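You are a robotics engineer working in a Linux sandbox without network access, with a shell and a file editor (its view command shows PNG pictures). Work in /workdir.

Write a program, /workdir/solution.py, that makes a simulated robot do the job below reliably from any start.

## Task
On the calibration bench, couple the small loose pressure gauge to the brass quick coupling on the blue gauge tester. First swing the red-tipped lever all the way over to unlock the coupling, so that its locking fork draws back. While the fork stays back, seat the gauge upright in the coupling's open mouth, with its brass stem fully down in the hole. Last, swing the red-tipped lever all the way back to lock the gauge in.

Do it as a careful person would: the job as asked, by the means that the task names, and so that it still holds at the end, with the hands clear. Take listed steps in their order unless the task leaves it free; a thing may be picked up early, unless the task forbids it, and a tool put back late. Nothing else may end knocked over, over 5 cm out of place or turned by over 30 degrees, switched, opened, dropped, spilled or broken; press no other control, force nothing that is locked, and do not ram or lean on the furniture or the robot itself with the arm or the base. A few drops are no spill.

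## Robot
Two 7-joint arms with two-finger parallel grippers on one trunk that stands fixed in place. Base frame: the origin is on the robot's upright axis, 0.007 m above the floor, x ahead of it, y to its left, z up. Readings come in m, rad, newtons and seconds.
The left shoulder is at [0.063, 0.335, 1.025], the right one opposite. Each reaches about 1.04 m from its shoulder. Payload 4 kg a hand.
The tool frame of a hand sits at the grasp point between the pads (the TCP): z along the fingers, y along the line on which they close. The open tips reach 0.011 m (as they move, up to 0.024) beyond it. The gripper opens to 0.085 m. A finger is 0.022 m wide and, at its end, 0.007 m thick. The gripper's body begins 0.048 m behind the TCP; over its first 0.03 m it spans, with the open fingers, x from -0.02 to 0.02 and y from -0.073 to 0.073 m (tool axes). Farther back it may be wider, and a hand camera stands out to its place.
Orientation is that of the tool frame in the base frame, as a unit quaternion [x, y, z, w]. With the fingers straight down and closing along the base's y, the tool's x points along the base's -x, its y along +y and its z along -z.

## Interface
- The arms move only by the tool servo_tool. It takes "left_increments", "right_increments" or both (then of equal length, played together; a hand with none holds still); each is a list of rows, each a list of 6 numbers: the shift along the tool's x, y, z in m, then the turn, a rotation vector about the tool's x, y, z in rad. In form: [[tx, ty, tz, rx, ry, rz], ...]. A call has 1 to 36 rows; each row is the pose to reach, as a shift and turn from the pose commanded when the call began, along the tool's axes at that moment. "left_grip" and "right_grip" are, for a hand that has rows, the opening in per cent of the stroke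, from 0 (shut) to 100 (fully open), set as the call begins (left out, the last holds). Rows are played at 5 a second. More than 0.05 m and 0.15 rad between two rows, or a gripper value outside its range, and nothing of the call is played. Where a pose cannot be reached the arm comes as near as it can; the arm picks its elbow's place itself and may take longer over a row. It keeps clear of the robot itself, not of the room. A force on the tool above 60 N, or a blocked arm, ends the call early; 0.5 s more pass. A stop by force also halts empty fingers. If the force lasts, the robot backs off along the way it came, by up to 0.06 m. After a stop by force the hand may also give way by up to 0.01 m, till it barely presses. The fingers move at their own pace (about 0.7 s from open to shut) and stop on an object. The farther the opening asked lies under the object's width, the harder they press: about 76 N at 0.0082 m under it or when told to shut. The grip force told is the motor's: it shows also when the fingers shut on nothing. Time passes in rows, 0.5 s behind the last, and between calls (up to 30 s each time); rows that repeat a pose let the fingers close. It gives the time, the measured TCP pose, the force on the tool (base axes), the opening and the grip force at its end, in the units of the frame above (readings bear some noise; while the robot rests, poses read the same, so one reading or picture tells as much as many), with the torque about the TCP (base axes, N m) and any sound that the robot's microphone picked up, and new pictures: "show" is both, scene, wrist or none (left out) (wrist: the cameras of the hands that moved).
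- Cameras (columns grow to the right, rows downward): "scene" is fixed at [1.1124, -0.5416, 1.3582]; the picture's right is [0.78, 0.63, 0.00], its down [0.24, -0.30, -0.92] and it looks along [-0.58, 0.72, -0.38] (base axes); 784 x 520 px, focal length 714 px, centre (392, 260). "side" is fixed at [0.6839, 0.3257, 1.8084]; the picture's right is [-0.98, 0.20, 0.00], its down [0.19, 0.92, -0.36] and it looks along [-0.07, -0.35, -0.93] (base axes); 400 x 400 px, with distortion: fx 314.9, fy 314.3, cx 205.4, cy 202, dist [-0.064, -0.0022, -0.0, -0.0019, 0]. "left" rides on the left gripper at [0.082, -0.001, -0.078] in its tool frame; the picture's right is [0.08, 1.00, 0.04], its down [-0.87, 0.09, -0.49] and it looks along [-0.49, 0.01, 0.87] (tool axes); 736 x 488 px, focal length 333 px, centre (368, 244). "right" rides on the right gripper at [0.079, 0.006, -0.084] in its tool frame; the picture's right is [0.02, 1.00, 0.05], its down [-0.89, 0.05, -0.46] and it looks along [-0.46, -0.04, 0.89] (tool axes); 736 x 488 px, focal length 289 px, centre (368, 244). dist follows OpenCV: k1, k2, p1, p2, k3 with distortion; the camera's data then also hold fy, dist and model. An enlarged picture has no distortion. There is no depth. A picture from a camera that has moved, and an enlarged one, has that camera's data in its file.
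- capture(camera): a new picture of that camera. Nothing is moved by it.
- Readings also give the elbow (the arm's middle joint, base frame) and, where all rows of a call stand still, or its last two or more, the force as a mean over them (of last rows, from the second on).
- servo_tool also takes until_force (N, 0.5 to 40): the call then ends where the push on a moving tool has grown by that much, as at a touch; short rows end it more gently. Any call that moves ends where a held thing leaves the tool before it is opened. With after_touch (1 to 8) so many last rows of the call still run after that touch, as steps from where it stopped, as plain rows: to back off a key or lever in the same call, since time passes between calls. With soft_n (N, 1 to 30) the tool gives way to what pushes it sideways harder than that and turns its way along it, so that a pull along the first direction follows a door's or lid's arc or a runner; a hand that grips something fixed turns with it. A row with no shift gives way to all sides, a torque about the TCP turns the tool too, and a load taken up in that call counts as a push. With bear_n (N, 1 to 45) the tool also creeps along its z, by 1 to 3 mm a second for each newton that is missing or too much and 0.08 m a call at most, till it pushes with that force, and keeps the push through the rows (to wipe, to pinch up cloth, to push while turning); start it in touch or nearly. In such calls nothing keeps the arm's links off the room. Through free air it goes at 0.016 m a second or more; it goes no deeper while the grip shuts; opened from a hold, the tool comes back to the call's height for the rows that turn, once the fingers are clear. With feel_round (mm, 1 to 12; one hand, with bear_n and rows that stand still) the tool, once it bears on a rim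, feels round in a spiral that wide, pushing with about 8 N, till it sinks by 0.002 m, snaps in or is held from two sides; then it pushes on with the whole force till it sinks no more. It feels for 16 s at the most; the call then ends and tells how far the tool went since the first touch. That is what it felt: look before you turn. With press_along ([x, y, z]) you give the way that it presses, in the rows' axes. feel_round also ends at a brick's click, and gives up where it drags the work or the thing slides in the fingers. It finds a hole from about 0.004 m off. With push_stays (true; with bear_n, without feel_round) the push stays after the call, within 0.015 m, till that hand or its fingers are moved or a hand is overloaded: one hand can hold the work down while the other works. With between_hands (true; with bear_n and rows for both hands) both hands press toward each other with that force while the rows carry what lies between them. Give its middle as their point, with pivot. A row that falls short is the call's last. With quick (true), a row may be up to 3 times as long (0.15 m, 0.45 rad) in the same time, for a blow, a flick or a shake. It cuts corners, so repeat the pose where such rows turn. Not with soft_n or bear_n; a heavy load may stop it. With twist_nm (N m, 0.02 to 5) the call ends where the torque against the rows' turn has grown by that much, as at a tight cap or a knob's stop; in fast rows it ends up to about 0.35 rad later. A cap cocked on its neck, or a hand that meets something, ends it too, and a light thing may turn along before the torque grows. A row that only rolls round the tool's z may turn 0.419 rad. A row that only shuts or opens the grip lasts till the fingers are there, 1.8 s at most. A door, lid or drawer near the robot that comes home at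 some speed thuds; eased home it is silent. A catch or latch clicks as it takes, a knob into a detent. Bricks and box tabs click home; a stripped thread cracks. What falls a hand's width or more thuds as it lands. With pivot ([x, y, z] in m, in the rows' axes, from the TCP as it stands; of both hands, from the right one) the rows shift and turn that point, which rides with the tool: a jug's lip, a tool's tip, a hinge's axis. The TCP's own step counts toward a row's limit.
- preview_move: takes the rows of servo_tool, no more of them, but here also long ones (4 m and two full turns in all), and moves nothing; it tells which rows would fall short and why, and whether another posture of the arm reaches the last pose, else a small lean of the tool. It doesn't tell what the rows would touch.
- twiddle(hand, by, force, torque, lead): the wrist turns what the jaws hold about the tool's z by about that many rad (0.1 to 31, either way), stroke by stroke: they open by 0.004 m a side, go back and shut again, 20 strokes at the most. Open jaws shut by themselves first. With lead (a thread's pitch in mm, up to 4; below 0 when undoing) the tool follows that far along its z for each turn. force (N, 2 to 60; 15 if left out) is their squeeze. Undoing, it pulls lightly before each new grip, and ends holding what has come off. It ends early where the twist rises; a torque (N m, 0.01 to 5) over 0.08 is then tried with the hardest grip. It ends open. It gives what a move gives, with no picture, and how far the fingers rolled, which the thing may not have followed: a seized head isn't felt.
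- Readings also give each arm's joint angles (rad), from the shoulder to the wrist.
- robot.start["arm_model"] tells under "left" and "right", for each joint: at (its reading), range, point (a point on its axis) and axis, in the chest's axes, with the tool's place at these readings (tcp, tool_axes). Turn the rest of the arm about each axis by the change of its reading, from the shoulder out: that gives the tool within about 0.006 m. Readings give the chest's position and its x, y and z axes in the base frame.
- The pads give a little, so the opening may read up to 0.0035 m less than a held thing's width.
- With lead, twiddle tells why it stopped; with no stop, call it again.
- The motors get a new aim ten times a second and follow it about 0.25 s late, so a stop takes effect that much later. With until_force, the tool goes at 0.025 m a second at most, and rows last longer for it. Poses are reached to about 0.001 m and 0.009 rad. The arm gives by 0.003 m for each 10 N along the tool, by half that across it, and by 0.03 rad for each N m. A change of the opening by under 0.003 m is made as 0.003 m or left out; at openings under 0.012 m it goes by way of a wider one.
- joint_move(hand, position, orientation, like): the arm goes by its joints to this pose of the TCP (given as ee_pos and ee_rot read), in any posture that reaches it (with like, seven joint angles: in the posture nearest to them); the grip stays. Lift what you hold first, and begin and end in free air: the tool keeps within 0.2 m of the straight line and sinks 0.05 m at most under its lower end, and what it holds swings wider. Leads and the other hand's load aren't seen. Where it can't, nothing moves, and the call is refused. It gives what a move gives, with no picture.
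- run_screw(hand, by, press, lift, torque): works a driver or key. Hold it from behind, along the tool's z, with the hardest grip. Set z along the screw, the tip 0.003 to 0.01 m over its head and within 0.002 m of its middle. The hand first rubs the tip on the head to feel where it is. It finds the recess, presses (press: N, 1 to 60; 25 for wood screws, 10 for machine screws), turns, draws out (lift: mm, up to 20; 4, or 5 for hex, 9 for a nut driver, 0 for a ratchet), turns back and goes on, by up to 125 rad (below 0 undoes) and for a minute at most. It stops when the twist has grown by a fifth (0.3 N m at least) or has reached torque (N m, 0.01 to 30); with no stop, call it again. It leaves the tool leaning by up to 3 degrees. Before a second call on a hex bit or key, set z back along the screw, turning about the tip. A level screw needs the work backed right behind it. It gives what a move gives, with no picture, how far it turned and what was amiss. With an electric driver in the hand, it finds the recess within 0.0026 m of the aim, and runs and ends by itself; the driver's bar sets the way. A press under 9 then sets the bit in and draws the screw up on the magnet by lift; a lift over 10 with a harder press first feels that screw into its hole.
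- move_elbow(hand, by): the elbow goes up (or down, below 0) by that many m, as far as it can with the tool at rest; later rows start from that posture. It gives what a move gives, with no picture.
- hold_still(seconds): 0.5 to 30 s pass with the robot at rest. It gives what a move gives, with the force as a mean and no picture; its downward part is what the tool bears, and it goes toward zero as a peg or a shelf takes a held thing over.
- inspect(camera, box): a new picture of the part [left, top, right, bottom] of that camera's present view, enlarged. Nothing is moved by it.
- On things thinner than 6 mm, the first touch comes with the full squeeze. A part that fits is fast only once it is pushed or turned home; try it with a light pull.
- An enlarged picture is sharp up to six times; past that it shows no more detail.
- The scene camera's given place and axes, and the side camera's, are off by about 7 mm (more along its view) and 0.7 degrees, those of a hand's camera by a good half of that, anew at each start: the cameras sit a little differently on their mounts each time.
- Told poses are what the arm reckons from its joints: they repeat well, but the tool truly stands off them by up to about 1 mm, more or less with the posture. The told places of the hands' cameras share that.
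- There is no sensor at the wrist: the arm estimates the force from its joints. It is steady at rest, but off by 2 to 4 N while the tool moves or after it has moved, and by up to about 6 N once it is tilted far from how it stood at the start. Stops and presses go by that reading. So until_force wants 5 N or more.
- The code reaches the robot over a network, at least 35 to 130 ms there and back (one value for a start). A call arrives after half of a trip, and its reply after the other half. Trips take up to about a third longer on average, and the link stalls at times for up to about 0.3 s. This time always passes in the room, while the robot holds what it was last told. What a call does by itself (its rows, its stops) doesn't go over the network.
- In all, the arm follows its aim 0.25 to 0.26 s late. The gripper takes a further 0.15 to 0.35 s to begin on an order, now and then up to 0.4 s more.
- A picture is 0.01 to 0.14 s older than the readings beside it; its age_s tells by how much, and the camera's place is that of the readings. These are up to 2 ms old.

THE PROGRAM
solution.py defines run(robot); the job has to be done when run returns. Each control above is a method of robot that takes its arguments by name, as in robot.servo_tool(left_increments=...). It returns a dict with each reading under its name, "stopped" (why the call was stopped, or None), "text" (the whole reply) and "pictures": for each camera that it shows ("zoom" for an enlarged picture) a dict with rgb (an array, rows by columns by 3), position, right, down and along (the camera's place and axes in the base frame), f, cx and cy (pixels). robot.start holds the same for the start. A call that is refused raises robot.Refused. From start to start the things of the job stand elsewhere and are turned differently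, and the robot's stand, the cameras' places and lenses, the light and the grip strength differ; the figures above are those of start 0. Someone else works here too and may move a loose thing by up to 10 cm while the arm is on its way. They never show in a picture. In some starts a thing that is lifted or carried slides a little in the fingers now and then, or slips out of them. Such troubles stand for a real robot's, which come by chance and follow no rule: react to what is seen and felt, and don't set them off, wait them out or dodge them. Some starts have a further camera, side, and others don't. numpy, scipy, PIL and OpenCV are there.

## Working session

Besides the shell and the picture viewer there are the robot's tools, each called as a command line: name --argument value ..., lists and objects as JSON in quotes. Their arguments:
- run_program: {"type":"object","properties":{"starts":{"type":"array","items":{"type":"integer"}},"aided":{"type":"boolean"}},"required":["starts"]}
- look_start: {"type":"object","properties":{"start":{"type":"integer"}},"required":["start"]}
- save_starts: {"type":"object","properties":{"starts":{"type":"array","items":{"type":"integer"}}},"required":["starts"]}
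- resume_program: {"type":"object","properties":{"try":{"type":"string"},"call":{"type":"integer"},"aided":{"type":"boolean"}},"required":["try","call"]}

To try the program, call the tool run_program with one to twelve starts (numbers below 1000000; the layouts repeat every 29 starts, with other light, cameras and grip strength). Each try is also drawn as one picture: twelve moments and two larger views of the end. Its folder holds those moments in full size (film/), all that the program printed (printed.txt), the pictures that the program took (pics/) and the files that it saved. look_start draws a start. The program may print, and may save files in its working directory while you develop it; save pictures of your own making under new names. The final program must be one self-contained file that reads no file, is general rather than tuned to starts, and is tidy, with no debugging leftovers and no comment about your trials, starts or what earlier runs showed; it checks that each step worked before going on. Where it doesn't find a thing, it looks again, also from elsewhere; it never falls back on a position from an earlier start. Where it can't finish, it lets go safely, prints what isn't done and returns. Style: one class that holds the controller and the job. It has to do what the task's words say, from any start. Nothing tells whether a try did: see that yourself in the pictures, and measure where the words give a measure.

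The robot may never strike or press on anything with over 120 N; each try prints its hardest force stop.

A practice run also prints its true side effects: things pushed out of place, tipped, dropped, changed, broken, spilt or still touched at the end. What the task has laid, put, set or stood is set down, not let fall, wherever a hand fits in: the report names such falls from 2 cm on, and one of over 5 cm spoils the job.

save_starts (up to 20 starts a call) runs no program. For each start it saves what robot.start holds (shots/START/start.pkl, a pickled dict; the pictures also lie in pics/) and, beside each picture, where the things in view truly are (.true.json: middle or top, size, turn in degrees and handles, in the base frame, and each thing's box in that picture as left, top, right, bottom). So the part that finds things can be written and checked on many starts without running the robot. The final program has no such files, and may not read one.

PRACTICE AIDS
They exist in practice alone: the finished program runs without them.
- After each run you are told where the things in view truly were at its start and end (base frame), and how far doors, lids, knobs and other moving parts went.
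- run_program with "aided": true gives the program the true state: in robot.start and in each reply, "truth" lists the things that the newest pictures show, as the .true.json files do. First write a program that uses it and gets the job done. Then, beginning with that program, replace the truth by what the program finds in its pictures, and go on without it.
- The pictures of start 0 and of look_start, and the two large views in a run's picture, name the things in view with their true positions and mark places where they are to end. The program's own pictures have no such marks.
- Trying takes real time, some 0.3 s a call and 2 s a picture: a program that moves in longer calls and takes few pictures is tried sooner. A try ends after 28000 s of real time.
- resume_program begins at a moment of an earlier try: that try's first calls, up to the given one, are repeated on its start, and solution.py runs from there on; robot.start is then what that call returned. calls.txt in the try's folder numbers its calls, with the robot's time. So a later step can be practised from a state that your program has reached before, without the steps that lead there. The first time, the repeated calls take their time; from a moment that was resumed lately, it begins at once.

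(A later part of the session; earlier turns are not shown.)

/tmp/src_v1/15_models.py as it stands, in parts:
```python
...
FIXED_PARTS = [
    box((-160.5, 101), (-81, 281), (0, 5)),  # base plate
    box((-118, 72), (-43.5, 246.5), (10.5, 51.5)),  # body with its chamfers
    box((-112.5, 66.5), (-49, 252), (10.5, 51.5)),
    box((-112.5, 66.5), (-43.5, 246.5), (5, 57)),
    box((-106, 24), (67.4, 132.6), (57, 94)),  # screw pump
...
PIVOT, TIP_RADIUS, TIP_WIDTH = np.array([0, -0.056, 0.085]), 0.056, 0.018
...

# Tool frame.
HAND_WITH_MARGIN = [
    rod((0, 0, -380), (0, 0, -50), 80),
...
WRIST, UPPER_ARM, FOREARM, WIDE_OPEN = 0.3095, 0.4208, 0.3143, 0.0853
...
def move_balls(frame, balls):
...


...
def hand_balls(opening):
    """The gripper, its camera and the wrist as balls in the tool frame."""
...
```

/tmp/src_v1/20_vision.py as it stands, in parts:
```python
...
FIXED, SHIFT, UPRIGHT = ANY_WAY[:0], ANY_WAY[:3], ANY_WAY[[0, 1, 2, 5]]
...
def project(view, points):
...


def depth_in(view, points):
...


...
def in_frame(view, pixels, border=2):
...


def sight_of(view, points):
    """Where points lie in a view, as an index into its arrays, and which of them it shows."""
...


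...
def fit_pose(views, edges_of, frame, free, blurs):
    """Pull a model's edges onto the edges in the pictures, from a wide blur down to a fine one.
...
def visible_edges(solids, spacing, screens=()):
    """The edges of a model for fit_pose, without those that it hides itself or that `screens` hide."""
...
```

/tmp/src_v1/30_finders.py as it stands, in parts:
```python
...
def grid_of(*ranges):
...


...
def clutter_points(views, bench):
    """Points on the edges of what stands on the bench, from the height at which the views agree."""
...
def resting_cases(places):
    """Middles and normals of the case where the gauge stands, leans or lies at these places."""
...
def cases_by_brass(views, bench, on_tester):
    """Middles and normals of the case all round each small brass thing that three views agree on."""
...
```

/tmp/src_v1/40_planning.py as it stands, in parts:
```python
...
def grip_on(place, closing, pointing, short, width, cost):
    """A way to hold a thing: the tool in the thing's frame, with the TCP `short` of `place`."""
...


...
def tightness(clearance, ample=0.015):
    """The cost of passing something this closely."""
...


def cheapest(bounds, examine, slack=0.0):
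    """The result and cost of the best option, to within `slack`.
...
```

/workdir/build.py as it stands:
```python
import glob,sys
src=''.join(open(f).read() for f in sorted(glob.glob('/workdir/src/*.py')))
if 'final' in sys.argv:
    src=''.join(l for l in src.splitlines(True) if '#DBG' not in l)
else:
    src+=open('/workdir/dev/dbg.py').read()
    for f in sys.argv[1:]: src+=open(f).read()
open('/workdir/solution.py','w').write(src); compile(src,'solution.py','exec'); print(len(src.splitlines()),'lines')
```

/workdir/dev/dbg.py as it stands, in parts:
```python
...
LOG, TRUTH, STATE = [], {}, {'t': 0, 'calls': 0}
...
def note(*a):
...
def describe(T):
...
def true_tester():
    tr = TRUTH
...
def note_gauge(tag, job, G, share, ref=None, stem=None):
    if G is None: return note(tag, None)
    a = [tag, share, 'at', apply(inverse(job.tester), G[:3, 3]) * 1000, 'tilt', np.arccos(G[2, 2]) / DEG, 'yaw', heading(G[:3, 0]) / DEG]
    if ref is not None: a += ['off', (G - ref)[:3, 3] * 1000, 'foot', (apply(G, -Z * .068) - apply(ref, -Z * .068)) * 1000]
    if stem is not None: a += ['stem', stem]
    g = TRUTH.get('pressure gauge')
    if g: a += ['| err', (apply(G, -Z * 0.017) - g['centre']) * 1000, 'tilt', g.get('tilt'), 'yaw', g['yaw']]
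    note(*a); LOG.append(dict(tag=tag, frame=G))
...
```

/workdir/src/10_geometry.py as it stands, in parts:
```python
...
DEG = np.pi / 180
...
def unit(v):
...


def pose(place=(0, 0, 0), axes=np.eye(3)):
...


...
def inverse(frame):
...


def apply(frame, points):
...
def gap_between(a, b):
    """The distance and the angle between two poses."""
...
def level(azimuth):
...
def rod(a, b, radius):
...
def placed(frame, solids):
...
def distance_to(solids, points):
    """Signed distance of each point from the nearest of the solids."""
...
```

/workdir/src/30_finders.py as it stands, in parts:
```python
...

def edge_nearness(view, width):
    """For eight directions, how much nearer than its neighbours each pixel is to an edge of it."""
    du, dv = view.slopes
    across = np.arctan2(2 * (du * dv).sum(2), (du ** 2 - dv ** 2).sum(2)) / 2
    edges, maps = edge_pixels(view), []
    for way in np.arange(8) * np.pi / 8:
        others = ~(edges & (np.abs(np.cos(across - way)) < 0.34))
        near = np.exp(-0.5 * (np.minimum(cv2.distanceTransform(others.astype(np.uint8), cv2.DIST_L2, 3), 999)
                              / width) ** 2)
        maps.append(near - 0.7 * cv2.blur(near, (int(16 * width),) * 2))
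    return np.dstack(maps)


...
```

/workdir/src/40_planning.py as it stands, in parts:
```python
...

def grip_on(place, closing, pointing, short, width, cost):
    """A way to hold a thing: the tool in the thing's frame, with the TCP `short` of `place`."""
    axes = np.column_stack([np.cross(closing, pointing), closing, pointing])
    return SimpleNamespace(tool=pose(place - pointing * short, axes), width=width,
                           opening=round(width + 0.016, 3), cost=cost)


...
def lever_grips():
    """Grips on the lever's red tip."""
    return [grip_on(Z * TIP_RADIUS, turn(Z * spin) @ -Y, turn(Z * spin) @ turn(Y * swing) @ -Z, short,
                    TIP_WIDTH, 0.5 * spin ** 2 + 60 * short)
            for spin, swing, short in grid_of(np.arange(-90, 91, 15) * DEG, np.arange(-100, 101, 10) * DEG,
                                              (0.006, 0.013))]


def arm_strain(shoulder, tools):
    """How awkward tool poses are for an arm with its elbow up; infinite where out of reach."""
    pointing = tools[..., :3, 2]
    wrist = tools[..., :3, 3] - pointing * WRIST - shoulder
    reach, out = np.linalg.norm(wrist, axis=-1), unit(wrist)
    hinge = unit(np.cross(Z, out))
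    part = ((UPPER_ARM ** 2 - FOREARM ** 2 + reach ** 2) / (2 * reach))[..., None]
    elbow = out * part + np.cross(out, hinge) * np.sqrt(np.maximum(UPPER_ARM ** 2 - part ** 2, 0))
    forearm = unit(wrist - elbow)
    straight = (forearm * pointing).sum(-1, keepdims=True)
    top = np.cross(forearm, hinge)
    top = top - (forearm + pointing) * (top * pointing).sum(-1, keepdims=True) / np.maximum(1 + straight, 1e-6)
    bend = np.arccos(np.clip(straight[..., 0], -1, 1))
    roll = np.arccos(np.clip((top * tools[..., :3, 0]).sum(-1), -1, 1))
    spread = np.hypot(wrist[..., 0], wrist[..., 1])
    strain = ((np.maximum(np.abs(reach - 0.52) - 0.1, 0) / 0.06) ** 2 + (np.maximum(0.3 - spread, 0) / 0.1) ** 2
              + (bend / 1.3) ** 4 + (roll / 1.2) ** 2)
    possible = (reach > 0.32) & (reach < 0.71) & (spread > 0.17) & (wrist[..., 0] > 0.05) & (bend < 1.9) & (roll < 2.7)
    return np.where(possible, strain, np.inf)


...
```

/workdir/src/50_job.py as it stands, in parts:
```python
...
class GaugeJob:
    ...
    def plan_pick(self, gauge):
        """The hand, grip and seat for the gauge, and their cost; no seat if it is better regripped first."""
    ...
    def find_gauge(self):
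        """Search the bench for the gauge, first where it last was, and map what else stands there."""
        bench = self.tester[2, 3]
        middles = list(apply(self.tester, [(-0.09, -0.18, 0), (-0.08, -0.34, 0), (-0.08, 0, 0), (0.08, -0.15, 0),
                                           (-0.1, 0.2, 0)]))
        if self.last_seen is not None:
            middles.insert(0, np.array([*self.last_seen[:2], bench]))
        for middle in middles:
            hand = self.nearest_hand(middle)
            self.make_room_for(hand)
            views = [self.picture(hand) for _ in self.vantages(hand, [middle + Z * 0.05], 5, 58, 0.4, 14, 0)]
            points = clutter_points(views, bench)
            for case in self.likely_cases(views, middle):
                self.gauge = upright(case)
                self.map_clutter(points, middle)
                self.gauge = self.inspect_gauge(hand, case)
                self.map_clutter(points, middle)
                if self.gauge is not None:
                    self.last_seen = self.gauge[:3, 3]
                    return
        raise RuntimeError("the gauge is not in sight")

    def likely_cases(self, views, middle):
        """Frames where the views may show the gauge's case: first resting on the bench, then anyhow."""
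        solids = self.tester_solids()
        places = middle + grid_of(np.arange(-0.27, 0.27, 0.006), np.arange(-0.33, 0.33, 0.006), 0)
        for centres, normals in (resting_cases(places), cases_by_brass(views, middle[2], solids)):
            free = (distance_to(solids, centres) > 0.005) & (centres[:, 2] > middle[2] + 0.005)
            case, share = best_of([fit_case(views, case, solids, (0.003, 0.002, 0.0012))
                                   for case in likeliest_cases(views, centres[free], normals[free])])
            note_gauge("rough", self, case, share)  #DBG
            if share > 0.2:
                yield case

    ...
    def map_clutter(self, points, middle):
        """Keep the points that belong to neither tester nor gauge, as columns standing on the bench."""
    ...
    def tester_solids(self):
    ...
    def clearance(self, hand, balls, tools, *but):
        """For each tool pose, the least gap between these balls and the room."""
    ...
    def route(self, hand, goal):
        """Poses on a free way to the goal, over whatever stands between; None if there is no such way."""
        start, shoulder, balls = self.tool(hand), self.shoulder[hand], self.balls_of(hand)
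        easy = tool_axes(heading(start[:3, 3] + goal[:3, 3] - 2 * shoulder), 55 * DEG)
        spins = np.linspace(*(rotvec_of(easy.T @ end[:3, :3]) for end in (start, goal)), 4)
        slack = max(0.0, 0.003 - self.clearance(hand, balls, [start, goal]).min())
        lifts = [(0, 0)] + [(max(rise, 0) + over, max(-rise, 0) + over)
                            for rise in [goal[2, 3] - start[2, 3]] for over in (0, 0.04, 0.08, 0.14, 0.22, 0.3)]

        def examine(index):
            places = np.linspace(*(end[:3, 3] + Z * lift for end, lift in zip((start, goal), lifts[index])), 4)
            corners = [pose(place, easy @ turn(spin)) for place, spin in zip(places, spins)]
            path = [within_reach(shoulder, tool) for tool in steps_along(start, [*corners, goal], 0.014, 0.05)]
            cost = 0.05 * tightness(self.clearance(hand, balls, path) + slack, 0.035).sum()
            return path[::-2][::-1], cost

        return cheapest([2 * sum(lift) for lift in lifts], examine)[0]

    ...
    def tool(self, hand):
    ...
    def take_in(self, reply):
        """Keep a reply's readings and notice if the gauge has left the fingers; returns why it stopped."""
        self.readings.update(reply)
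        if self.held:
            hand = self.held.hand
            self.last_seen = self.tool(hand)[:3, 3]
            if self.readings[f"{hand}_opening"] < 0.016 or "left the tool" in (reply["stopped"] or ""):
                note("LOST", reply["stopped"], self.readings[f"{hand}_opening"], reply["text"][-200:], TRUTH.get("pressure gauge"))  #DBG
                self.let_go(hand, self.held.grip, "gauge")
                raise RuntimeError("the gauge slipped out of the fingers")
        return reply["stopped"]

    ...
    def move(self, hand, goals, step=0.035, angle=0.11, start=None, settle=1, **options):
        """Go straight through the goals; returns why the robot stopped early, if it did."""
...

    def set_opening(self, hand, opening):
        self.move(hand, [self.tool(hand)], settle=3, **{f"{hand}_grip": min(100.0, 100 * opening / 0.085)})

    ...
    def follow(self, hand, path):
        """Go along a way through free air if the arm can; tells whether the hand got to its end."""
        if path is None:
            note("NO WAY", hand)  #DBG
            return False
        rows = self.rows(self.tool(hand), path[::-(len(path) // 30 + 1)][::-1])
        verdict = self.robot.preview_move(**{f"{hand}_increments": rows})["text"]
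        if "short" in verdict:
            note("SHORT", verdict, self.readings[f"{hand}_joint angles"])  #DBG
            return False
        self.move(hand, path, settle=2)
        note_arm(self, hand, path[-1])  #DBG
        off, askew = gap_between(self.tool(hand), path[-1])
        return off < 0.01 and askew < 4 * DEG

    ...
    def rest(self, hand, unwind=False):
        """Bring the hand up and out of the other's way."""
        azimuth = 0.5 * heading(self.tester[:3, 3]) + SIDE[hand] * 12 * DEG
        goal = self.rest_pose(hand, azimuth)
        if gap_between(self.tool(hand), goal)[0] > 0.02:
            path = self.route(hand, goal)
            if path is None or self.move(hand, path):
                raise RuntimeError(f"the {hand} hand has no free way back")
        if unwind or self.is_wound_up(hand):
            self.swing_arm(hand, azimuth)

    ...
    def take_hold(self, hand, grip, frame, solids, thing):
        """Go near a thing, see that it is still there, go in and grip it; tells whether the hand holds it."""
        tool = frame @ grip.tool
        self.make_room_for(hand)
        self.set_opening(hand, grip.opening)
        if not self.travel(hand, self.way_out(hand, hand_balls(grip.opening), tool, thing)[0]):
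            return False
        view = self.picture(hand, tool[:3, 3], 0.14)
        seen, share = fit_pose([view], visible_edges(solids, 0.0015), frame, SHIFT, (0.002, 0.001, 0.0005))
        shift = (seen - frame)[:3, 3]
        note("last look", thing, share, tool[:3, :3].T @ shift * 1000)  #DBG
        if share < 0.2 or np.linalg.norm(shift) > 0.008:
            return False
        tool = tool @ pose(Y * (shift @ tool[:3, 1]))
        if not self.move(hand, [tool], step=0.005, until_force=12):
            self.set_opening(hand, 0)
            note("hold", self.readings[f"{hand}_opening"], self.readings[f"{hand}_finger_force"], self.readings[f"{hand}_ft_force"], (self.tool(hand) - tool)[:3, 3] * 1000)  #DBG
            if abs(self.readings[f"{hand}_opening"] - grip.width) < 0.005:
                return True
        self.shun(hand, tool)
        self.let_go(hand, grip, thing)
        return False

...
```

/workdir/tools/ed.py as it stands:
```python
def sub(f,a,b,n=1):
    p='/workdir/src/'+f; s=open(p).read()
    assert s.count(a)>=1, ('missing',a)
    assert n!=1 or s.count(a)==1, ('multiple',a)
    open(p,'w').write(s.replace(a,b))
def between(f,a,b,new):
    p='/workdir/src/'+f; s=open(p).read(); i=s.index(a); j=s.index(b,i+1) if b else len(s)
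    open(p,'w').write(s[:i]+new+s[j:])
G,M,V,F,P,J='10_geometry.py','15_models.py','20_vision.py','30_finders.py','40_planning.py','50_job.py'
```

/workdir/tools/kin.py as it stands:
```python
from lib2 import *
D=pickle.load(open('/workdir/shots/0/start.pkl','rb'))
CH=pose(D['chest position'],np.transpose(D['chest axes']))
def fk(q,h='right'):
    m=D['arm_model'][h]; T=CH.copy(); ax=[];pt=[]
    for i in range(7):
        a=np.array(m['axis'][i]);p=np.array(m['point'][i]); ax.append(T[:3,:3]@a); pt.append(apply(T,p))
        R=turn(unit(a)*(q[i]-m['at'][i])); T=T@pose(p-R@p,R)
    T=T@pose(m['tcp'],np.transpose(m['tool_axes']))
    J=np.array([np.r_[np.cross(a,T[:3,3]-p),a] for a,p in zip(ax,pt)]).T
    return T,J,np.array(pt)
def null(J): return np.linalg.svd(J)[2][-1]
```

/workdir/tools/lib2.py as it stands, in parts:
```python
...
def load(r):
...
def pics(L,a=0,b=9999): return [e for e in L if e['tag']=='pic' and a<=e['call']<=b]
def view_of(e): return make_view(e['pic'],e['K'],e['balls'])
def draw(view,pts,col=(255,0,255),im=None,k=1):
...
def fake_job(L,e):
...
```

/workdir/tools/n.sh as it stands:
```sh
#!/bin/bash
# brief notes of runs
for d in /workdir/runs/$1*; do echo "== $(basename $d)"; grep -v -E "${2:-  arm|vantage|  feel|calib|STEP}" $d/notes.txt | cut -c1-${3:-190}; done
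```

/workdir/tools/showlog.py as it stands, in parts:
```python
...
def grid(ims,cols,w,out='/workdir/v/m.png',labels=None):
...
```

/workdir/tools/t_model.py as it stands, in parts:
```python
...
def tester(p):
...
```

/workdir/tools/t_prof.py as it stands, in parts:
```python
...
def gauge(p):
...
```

```bash
cd /workdir/tools && cat > /tmp/a.py <<'EOF'
from kin import *
L=load('014_start5')
es=pics(L,10,24); views=[view_of(e) for e in es]
e=pics(L,73,73)[0]; j=fake_job(L,e); j.clutter=None
pts=clutter_points(views,j.tester[2,3]); j.map_clutter(pts,j.tester[:3,3])
for p in ([0.714,-0.247],[0.73,-0.145],[0.743,-0.384]):
    d=j.clutter.data; n=d[np.linalg.norm(d[:,:2]-p,axis=1)<0.03]; print(p,len(n),n[:,2].max() if len(n) else None)
(hand,grip,seat),cost=j.plan_pick(j.gauge); tool=j.gauge@grip.tool; print(hand,describe(tool),cost)
b=hand_balls(grip.opening); print('clear at grip',j.clearance(None,b,[tool],'gauge'), 'standoff', j.tool('right')[:3,3]-tool[:3,3])
probes=[rod((x*1000,y*1000,860),(x*1000,y*1000,1005),17) for x,y in ([0.714,-0.247],[0.73,-0.145])]
for T in (tool,j.tool('right')):
    B=move_balls(T,b); print([(distance_to([p],B[:,:3])-B[:,3]).min() for p in probes])
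print(j.readings['right_elbow'], fk(j.readings['right_joint angles'])[2])
for e in pics(L,60,110): print(e['call'],[ (k,v.get('centre')) for k,v in e['truth'].items() if 'probe' in k])
ims=[draw(v,pts) for v in views[:3]]+[pics(L,91,91)[0]['pic']['rgb']]+[cv2.imread(f'/workdir/runs/014_start5/film/{n}.png')[:,:,::-1] for n in ('06_151s','07_189s')]
grid(ims,2,640)
EOF
python3 - < /tmp/a.py
```

```text
[0.714, -0.247] 38 0.9998222422265484
[0.73, -0.145] 219 0.9958222422265484
[0.743, -0.384] 215 0.9918222422265484
right (az 22 tilt 48 roll -42) 11.552640432348161
clear at grip [0.0141] standoff [-0.0234  0.016   0.05  ]
[np.float64(0.04819118575832714), np.float64(0.00972677561331687)]
[np.float64(0.09427182962589992), np.float64(0.030274686797025423)]
[0.38, -0.0679, 1.102] [[ 0.06   -0.3302  0.8964]
 [ 0.0567 -0.3259  1.0248]
 [ 0.2157 -0.1946  1.0663]
 [ 0.3804 -0.0684  1.1017]
 [ 0.5723 -0.1328  1.1519]
 [ 0.669  -0.1652  1.1807]
 [ 0.7852 -0.1198  1.0691]]
64 [('temperature probe', [0.743, -0.384, 0.93])]
67 [('temperature probe', [0.714, -0.247, 0.93])]
73 [('temperature probe', [0.743, -0.384, 0.93])]
91 [('temperature probe', [0.743, -0.384, 0.93])]
94 [('temperature probe', [0.743, -0.384, 0.93])]
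97 [('temperature probe', [0.743, -0.384, 0.93])]
100 [('temperature probe', [0.743, -0.384, 0.93])]
103 [('temperature probe', [0.743, -0.384, 0.93])]
106 [('temperature probe', [0.743, -0.384, 0.93])]
109 [('temperature probe', [0.743, -0.384, 0.93])]
```

View /workdir/v/m.png

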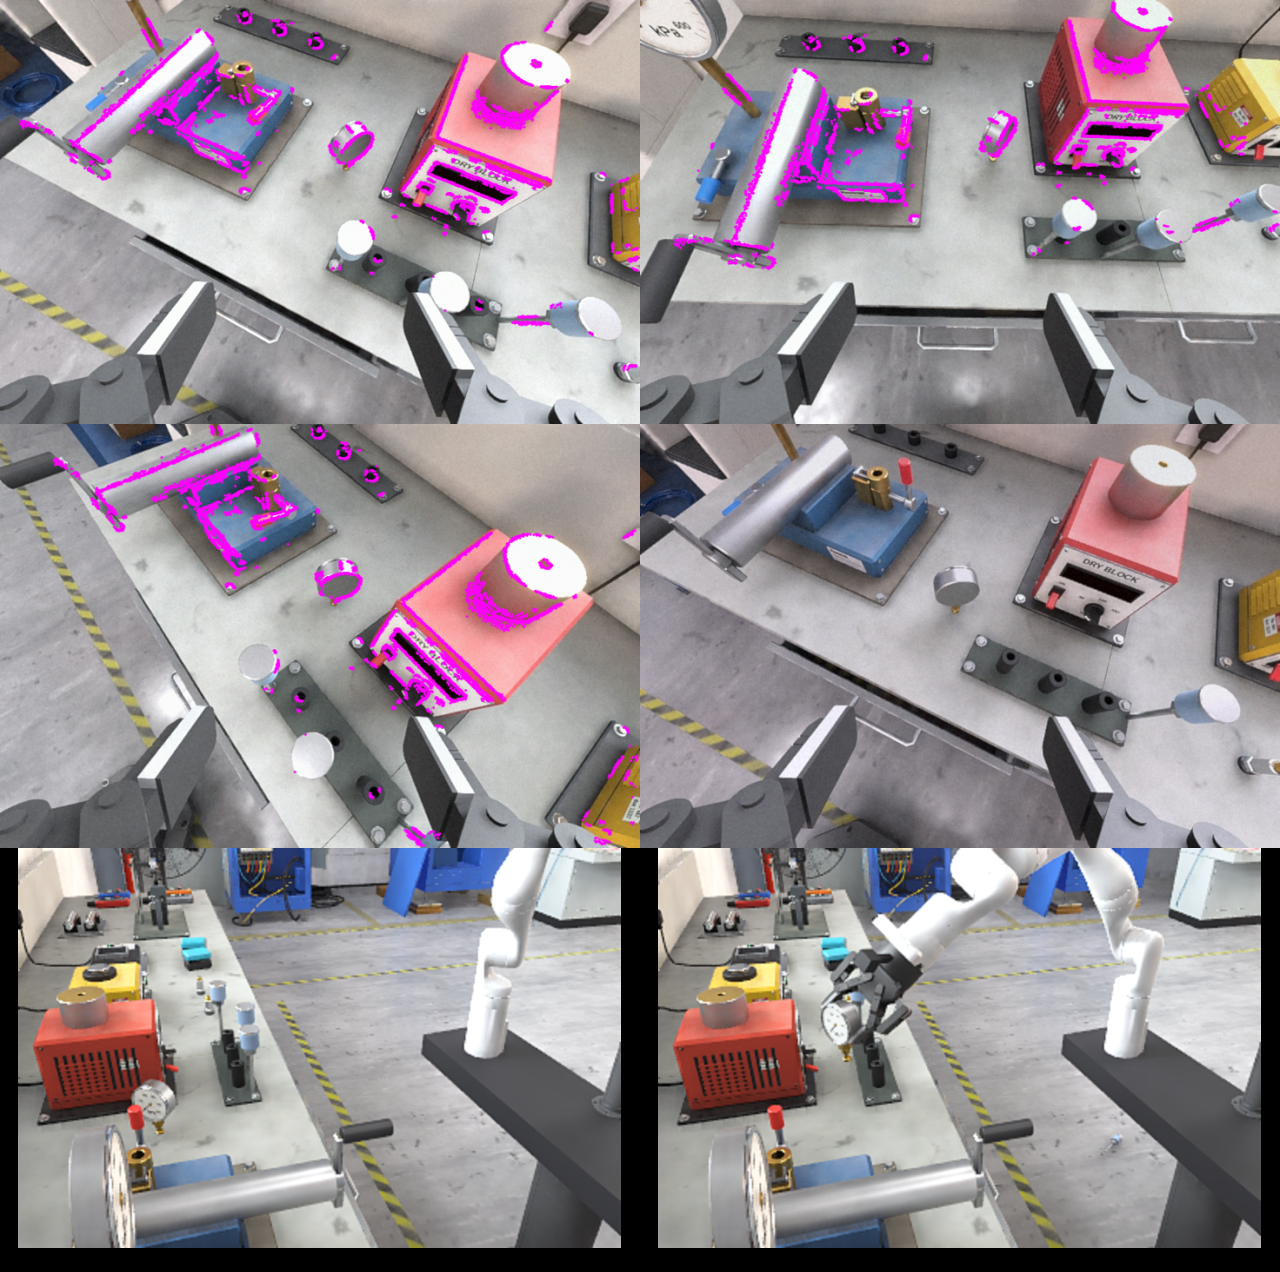

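```bash
cd /workdir && printf 'def run(robot):\n    r=robot.hold_still(seconds=3)\n    print([(t["centre"],t["size"],t.get("tilt")) for t in robot.capture(camera="scene")["truth"] if "probe" in t["name"]])\n    print(r["right_ee_pos"], robot.start["right_ee_pos"], r["right_joint angles"])\n' > solution.py
```

```text
(no output)
```

resume_program --try "014_start5" --call 76 --aided true

```text
start 5: the program ran to its end; ended at 169 s after 2 calls; force stops 0; side effects: gauge is still touched; picture: runs/019_start5/film.png
truly, at the start (base frame, m): gauge comparator port lock middle [0.902, 0.056, 0.943], turned to 80.0 degrees (shut 0.0, open 80.0); pressure gauge middle [0.908, -0.093, 0.903], turned 143.0 degrees; gauge comparator test port top [0.939, 0.11, 0.952], turned -94.0 degrees; temperature probe middle [0.714, -0.247, 0.93], turned -53.0 degrees; temperature probe middle [0.73, -0.145, 0.93], turned -93.0 degrees; temperature probe middle [0.743, -0.384, 0.93], turned -128.0 degrees; gauge comparator screw pump middle [0.691, 0.227, 0.994], turned to -0.0 degrees (shut 0.0, open 3600.0)
truly, at the end (base frame, m): gauge comparator port lock middle [0.935, 0.054, 0.97], turned to 0.1 degrees (shut 0.0, open 80.0); pressure gauge middle [0.908, -0.093, 0.963], turned 142.0 degrees; gauge comparator test port top [0.939, 0.11, 0.952], turned -94.0 degrees; dry block calibrator power switch middle [0.869, -0.224, 0.902], turned to -0.0 degrees (shut 0.0, open 56.0); temperature probe middle [0.73, -0.145, 0.93], turned -93.0 degrees; dry block calibrator heat knob middle [0.869, -0.288, 0.904], turned to 0.0 degrees (shut 0.0, open 120.0); gauge comparator locking fork middle [0.941, 0.141, 0.962], slid to 0.0 (shut 0.0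, open 0.018); temperature probe middle [0.714, -0.247, 0.93], turned -53.0 degrees; calibration bench gauges drawer middle [0.779, -0.029, 0.72], slid to 0.0548 (shut 0.0, open 0.326); temperature probe middle [0.743, -0.384, 0.93], turned -128.0 degrees; one hundred gram test weight middle [0.721, -0.063, 0.699], turned -154.0 degrees; fifty millimetre gauge block middle [0.731, 0.044, 0.69], turned 72.0 degrees; gauge comparator screw pump middle [0.691, 0.227, 0.994], turned to -0.0 degrees (shut 0.0, open 3600.0); calibration bench sensors drawer middle [0.833, -0.033, 0.587], slid to 0.0 (shut 0.0, open 0.326); dry block calibrator cord middle [1.201, -0.364, 0.88]; gauge comparator vent valve middle [0.837, 0.328, 0.92], turned to 0.0 degrees (shut 0.0, open 90.0)
truly, parts that move: gauge comparator port lock turns from 0 (shut) to 80 (open) degrees: 80 at the start, 0 to 80 on the way, 0.1 at the end; gauge comparator screw pump turns from 0 (shut) to 3600 (open) degrees: -0 at the start, -0 to -0 on the way, -0 at the end; dry block calibrator power switch turns from 0 (shut) to 56 (open) degrees: -0 at the start, -0 to -0 on the way, -0 at the end; dry block calibrator heat knob turns from 0 (shut) to 120 (open) degrees: 0 at the start, 0 to 0 on the way, 0 at the end; gauge comparator locking fork slides from 0 (shut) to 18 (open) mm: 18 at the start, 0 to 18 on the way, 0 at the end; calibration bench gauges drawer slides from 0 (shut) to 326 (open) mm: 54.8 at the start, 54.8 to 54.8 on the way, 54.8 at the end; gauge comparator vent valve turns from 0 (shut) to 90 (open) degrees: 0 at the start, 0 to 0 on the way, 0 at the end; calibration bench sensors drawer slides from 0 (shut) to 326 (open) mm: 0 at the start, 0 to 0 on the way, 0 at the end
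[([0.73, -0.145, 0.93], [0.038, 0.038, 0.14], 0), ([0.714, -0.247, 0.93], [0.038, 0.038, 0.14], 0), ([0.743, -0.384, 0.93], [0.038, 0.038, 0.14], 0)]
[0.9055, -0.0957, 0.9828] [0.9056, -0.0957, 0.983] [-2.56, -1.363, -1.37, 0.846, -2.07, 1.185, 1.421]
```

```bash
cd /workdir/tools && cat > /tmp/a.py <<'EOF'
from kin import *
import json,collections
agg=collections.defaultdict(list)
for s in range(40):
    tr={}
    for f in glob.glob(f'/workdir/shots/{s}/pics/*.true.json'):
        d=json.load(open(f)); d=d if isinstance(d,list) else d.get('things',d)
        for t in d: tr[(t['name'],str(t.get('centre')))]=t
    TRUTH.clear(); TRUTH.update({k[0]:v for k,v in tr.items()}); T=true_tester()
    if T is None: continue
    for (n,_),t in tr.items():
        if 'centre' in t and 'size' in t: agg[n].append(np.r_[apply(inverse(T),t['centre']),t['size'],t.get('tilt',0)])
for n,v in agg.items():
    v=np.array(v); print(n,len(v),v.min(0).round(3),v.max(0).round(3))
L=load('014_start5'); ims=[]
for e in pics(L,10,36):
    v=view_of(e); c=np.array([0.73,-0.145,0.97]); u=project(v,c); r=v.f*0.055/depth_in(v,c)
    if not in_frame(v,u): continue
    M=np.array([[150/r,0,150-u[0]*150/r],[0,150/r,150-u[1]*150/r]]); im=cv2.warpAffine(v.rgb.clip(0,255).astype(np.uint8),M,(300,300),flags=cv2.INTER_CUBIC)
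    P=[rod((0,0,143),(0,0,148),19),rod((0,0,115),(0,0,143),18)]
    for p in project(v,visible_edges(P,0.005)(pose([0.73,-0.145,0.852]),v)[:,:3]): cv2.circle(im,tuple(np.rint(M@np.r_[p,1]).astype(int)),1,(255,0,255),-1)
    ims.append(im)
grid(ims,4,300)
EOF
python3 - < /tmp/a.py
```

```text
pressure gauge 40 [-0.253 -0.382  0.051  0.068  0.024  0.102  0.   ] [0.125 0.031 0.051 0.068 0.024 0.102 0.   ]
temperature probe 91 [-0.201 -0.506  0.078  0.038  0.038  0.14   0.   ] [-0.138 -0.26   0.078  0.038  0.038  0.14   0.   ]
```

View /workdir/v/m.png

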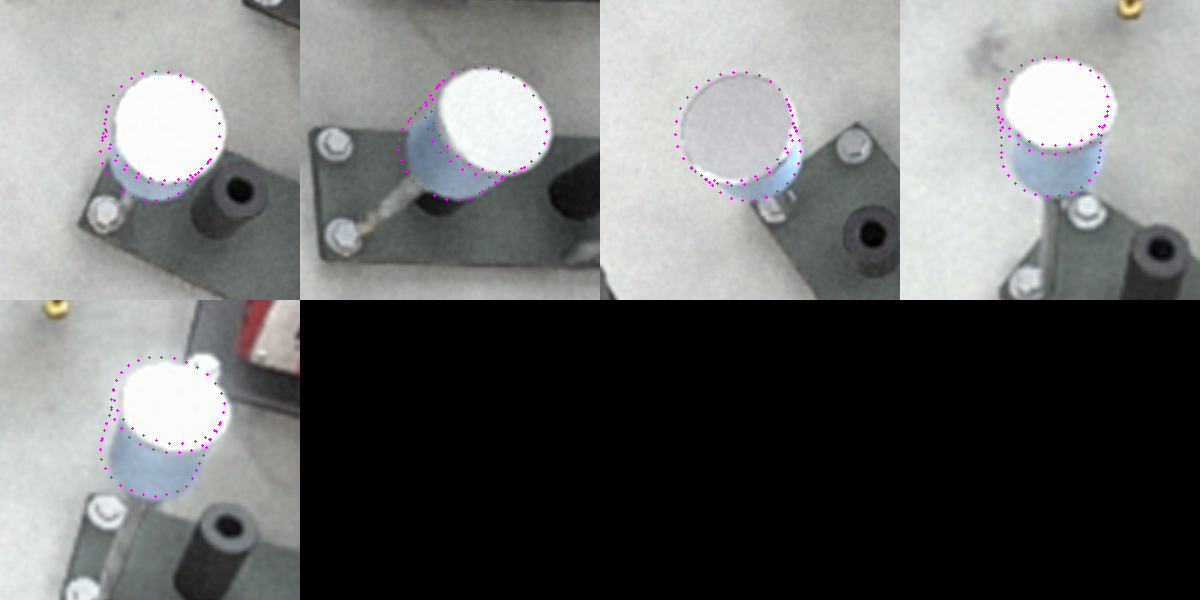

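```bash
cd /workdir/tools && cat > /tmp/e.py <<'EOF'
from ed import *
sub(M,'''# Tool frame.
''','''# The pale blue head of a temperature probe, above its place on the bench.
PROBE_HEAD = [rod((0, 0, 115), (0, 0, 143), 18), rod((0, 0, 143), (0, 0, 148), 18.5)]

# Tool frame.
''')
sub(V,'''        red=(''','''        pale=(hue > 190) & (hue < 240) & (saturation > 0.09),
        red=(''')
sub(F,'''def edge_nearness(''','''def probe_points(views, places):
    """Points that enclose, with a margin, the heads of the probes that stand at any of these places."""
    hits, count = 0, 2
    for view in views:
        fronts = places + 0.018 * unit((view.eye - places) * (1, 1, 0))
        where, shown = sight_of(view, fronts[:, None] + grid_of(0, (-0.008, 0.008), (0.12, 0.127, 0.134)))
        hits, count = hits + (view.pale[where] & shown).sum(1), count + shown.sum(1)
    places = places[np.argsort(-hits / count)[:np.count_nonzero(hits > 0.4 * count)]]
    hull = [level(angle) * 0.024 + Z * 0.155 for angle in np.arange(0, 360, 10) * DEG] + [Z * 0.155]
    points = []
    while len(places):
        probe, share = fit_pose(views, visible_edges(PROBE_HEAD, 0.005), pose(places[0]), SHIFT[:2],
                                (0.005, 0.003, 0.0015))
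        note("probe", share, probe[:3, 3] * 1000)  #DBG
        if share > 0.25:
            points.append(apply(probe, hull))
        places = places[np.linalg.norm(places - places[0], axis=1) > 0.035]
    return np.reshape(points, (-1, 3))


def edge_nearness(''')
EOF
python3 - < /tmp/e.py; cat > /tmp/a.py <<'EOF'
import lib2
from lib2 import *
import json
for r in sorted(glob.glob('/workdir/runs/01[1-4]*/log.pkl')):
    r=r.split('/')[-2]; L=load(r); s=int(r.split('start')[1])
    tr={tuple(t['centre']) for f in glob.glob(f'/workdir/shots/{s}/pics/*.true.json') for d in [json.load(open(f))] for t in (d if isinstance(d,list) else d['things']) if 'probe' in t['name']}
    es=[e for e in pics(L,10,30) if e['tester'] is not None][:5]; views=[view_of(e) for e in es]; T=es[0]['tester']
    places=apply(T,(-0.09,-0.18,0))+grid_of(np.arange(-0.27,0.27,0.006),np.arange(-0.4,0.33,0.006),0)
    places=places[distance_to(placed(T,FIXED_PARTS),places)>0.02]
    out=[]; lib2.note=lambda _,sh,p: out.append((round(sh,2),round(min([np.linalg.norm(p[:2]-np.array(c[:2])*1000) for c in tr] or [-1])),tuple(np.rint(apply(inverse(T),p/1000)[:2]*1000).astype(int).tolist())))
    t=time.time(); probe_points(views,places); print(r,len(tr),'%.1fs'%(time.time()-t),' '.join(f'{a}/{b}{c}' for a,b,c in out))
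EOF
python3 - < /tmp/a.py
```

```text
011_start10 3 0.1s 0.45/1(-168, -450) 0.56/1(-168, -309) 0.5/2(-168, -379)
012_start10 3 0.1s 0.48/1(-168, -450) 0.6/1(-168, -309) 0.54/2(-168, -379)
013_start0 2 0.1s 0.53/117(-172, -504) 0.61/1(-187, -387) 0.6/1(-146, -264) 0.12/231(-340, -560)
013_start17 3 0.1s 0.52/0(-169, -450) 0.67/1(-182, -360) 0.69/1(-151, -287)
013_start22 3 0.1s 0.51/1(-170, -379) 0.61/1(-170, -309) 0.41/1(-170, -450) 0.07/272(-426, -218)
014_start1 3 0.1s 0.44/1(-168, -449) 0.52/1(-169, -378) 0.59/0(-169, -309)
014_start2 2 0.1s 0.46/140(-154, -484) 0.57/2(-152, -345) 0.63/2(-202, -307)
014_start3 3 0.1s 0.5/1(-170, -449) 0.58/1(-170, -379) 0.68/1(-170, -309)
014_start4 0 0.1s 0.47/-1(-191, -449) 0.59/-1(-138, -295) 0.53/-1(-192, -377) 0.19/-1(-332, -479)
014_start5 3 0.2s 0.44/2(-164, -508) 0.55/2(-192, -273) 0.58/2(-202, -374) 0.08/189(-123, -94) 0.1/232(-39, -96) 0.08/207(-81, -96)
014_start6 1 0.1s 0.41/137(-169, -447) 0.49/68(-169, -378) 0.56/2(-169, -309)
```

```bash
cd /workdir/tools && cat > /tmp/e.py <<'EOF'
from ed import *
sub(F,'if share > 0.25:\n            points','if share > 0.27:\n            points')
sub(J,'''            points = clutter_points(views, bench)
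            for case in self.likely_cases(views, middle):''','''            places = middle + grid_of(np.arange(-0.27, 0.27, 0.006), np.arange(-0.36, 0.33, 0.006), 0)
            points = np.vstack([clutter_points(views, bench), probe_points(views, places)])
            for case in self.likely_cases(views, places):''')
between(J,'    def likely_cases','            case, share = best_of','''    def likely_cases(self, views, places):
        """Frames where the views may show the gauge's case: first resting at one of the places, then anyhow."""
        solids, bench = self.tester_solids(), self.tester[2, 3]
        for centres, normals in (resting_cases(places), cases_by_brass(views, bench, solids)):
            free = (distance_to(solids, centres) > 0.005) & (centres[:, 2] > bench + 0.005)
''')
# squeeze
sub(P,'''def grip_on(place, closing, pointing, short, width, cost):''','''def grip_on(place, closing, pointing, short, width, cost, squeeze=0.005):''')
sub(P,'''    return SimpleNamespace(tool=pose(place - pointing * short, axes), width=width,
                           opening=round(width + 0.016, 3), cost=cost)''','''    return SimpleNamespace(tool=pose(place - pointing * short, axes), cost=cost, width=width,
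                           opening=round(width + 0.016, 3), closed=width - squeeze)''')
sub(P,'TIP_WIDTH, 0.5 * spin ** 2 + 60 * short)','TIP_WIDTH, 0.5 * spin ** 2 + 60 * short, squeeze=TIP_WIDTH)')
sub(J,'self.set_opening(hand, 0)','self.set_opening(hand, grip.closed)')
sub(J,'''if abs(self.readings[f"{hand}_opening"] - grip.width) < 0.005:''','''if abs(self.readings[f"{hand}_opening"] - grip.width) < 0.003:''')
sub(J,'''self.readings[f"{hand}_opening"] < 0.016 or''','''self.readings[f"{hand}_finger_force"] < 3 or''')
sub(J,', reply["text"][-200:], TRUTH',', TRUTH')
# elbow
between(P,'def arm_strain','    straight =','''def raised_elbow(wrist):
    """The elbow's highest place for a place of the wrist, both counted from the shoulder."""
    reach, out = np.linalg.norm(wrist, axis=-1, keepdims=True), unit(wrist)
    part = (UPPER_ARM ** 2 - FOREARM ** 2 + reach ** 2) / (2 * reach)
    return out * part + unit(Z - out * out[..., 2:]) * np.sqrt(np.maximum(UPPER_ARM ** 2 - part ** 2, 0))


def arm_strain(shoulder, tools):
    """How awkward tool poses are for an arm with its elbow up; infinite where out of reach."""
    pointing = tools[..., :3, 2]
    wrist = tools[..., :3, 3] - pointing * WRIST - shoulder
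    reach, forearm = np.linalg.norm(wrist, axis=-1), unit(wrist - raised_elbow(wrist))
''')
sub(P,'top = np.cross(forearm, hinge)','top = np.cross(forearm, unit(np.cross(Z, wrist)))')
between(J,'''            cost = 0.05 * tightness(self.clearance(hand, balls, path)''','''        return cheapest([2''','''            room = self.clearance(hand, balls, path)
            kept = (room < 0.03) | (np.arange(len(path))[::-1] % 2 == 0)  # longer steps where there is room
            return list(np.array(path)[kept]), 0.05 * tightness(room + slack, 0.035).sum()

''')
sub(J,'''        self.move(hand, path, settle=2)
''','''        self.glide(hand, path)
''')
sub(J,'if path is None or self.move(hand, path):','if path is None or self.glide(hand, path):')
sub(J,'''    def set_opening(''','''    def glide(self, hand, path):
        """Go along a way piece by piece, keeping the elbow up; returns why the robot stopped early, if it did."""
        start = self.tool(hand)
        for piece in np.array_split(path, len(path) // 8 + 1):
            if stopped := self.move(hand, piece, start=start):
                return stopped
            start, shoulder = piece[-1], self.shoulder[hand]
            sag = (shoulder + raised_elbow(apply(start, -Z * WRIST) - shoulder) - self.readings[f"{hand}_elbow"])[2]
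            if sag > 0.05:
                self.take_in(self.robot.move_elbow(hand=hand, by=float(min(sag, 0.3))))
                note("  elbow", hand, sag, self.readings[f"{hand}_joint angles"], self.readings[f"{hand}_elbow"][2] * 100, gap_between(self.tool(hand), start)[0] * 1000)  #DBG
        return None

    def set_opening(''')
EOF
python3 - < /tmp/e.py; cd ..; sed -i "s/np.arccos(G\[2, 2\])/np.arccos(np.clip(G[2, 2], -1, 1))/" dev/dbg.py; python3 build.py; grep -c "" runs/014_start[1236]/notes.txt; tools/n.sh "014_start[1236]" "  arm|vantage|  feel|calib|STEP|last look|hold|rough|fine|tester|coupling|pressed|STOP|seated" 150
```

```text
1535 lines
runs/014_start1/notes.txt:108
runs/014_start2/notes.txt:104
runs/014_start3/notes.txt:95
runs/014_start6/notes.txt:97
== 014_start1
64/36 stroke left 80.0 40.0 cost 5.8 (az 4 tilt 70 roll 0)
102/47 stroke left 41.9 0 cost 1.8 (az 4 tilt 82 roll -0)
113/57 stroke left 44.0 0 cost 1.9 (az 4 tilt 84 roll -0)
164/77 pick right 0.024 0.8 cost 2.1 (az 21 tilt 80 roll -0) seat (az 24 tilt 80 roll 0)
196/91 NO WAY left
209/93 NO WAY left
209/93 SHUN left (az 33 tilt 88 roll -0)
213/96 held 0.648 at [0.8 -1.5 199.4] tilt 2.4 yaw -156.4 off [-0.8 0.3 -3.4] foot [1.5 1.3 -3.4] stem 0.347 | err [-0.5 0.2 0.5] tilt 2 yaw 24.0
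230/106 stroke right 0 20.0 cost 5.3 (az 34 tilt 70 roll 0)
264/118 stroke right 19.4 47.4 cost 5.8 (az 4 tilt 69 roll -0)
300/129 stroke left 46.6 80.0 cost 2.9 (az 4 tilt 37 roll 0)
== 014_start2
62/36 stroke right 80.0 60.0 cost 6.0 (az -6 tilt 60 roll -0)
99/47 stroke right 61.3 33.3 cost 5.2 (az -6 tilt 71 roll 0)
118/56 stroke right 35.9 0 cost 1.0 (az 6 tilt 85 roll -9)
148/76 pick right 0.024 0 cost 0.4 (az 58 tilt 60 roll 0) seat (az 14 tilt 60 roll -0)
192/94 held 0.568 at [0.3 -0.8 203.0] tilt 0.363 yaw 14.0 off [2.0 2.2 1.2] foot [2.2 2.2 1.2] stem 0.359 | err [1.9 2.1 0.2] tilt 0 yaw -166.0
205/101 NO WAY left
222/103 NO WAY left
222/103 SHUN left (az -11 tilt 88 roll 0)
228/106 stroke right 1.0 29.0 cost 4.9 (az 24 tilt 51 roll -1)
251/116 stroke right 28.8 80.0 cost 3.6 (az -2 tilt 39 roll -12)
== 014_start3
70/36 stroke left 80.0 60.0 cost 7.8 (az 4 tilt 50 roll -0)
124/49 stroke left 59.9 31.9 cost 6.5 (az 4 tilt 60 roll -0)
143/58 stroke right 32.1 0 cost 1.7 (az 27 tilt 79 roll -16)
181/77 pick left 0.024 0 cost 0.92 (az -80 tilt 40 roll -0) seat (az -16 tilt 40 roll -0)
228/96 held 0.544 at [-0.4 0.6 201.2] tilt 0.264 yaw 164.4 off [-0.6 0.3 -0.5] foot [-0.7 0.3 -0.5] stem 0.407 | err [0.2 -0.7 0.5] tilt 0 yaw -16.0
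245/106 stroke right 0 28.0 cost 4.6 (az 19 tilt 60 roll 0)
268/116 stroke left 27.6 80.0 cost 4.5 (az 4 tilt 38 roll 0)
== 014_start6
68/36 stroke right 80.0 52.0 cost 6.7 (az 4 tilt 80 roll -0)
116/49 stroke left 52.3 0 cost 3.5 (az -6 tilt 91 roll 12)
154/68 pick left 0.068 1.1 cost 1.4 (az -2 tilt 50 roll -0) seat (az -26 tilt 50 roll -0)
197/86 held 0.548 at [-0.3 -0.6 201.8] tilt 0.776 yaw 63.4 off [-0.7 0.7 1.3] foot [-0.6 1.9 1.3] stem 0.405 | err [0.1 -0.0 1.4] tilt 0 yaw -116.0
214/96 stroke right 0 28.0 cost 8.0 (az 49 tilt 60 roll 0)
244/107 stroke right 28.0 56.0 cost 4.7 (az 4 tilt 58 roll -0)
263/116 stroke right 56.3 80.0 cost 2.5 (az 4 tilt 56 roll -0)
```

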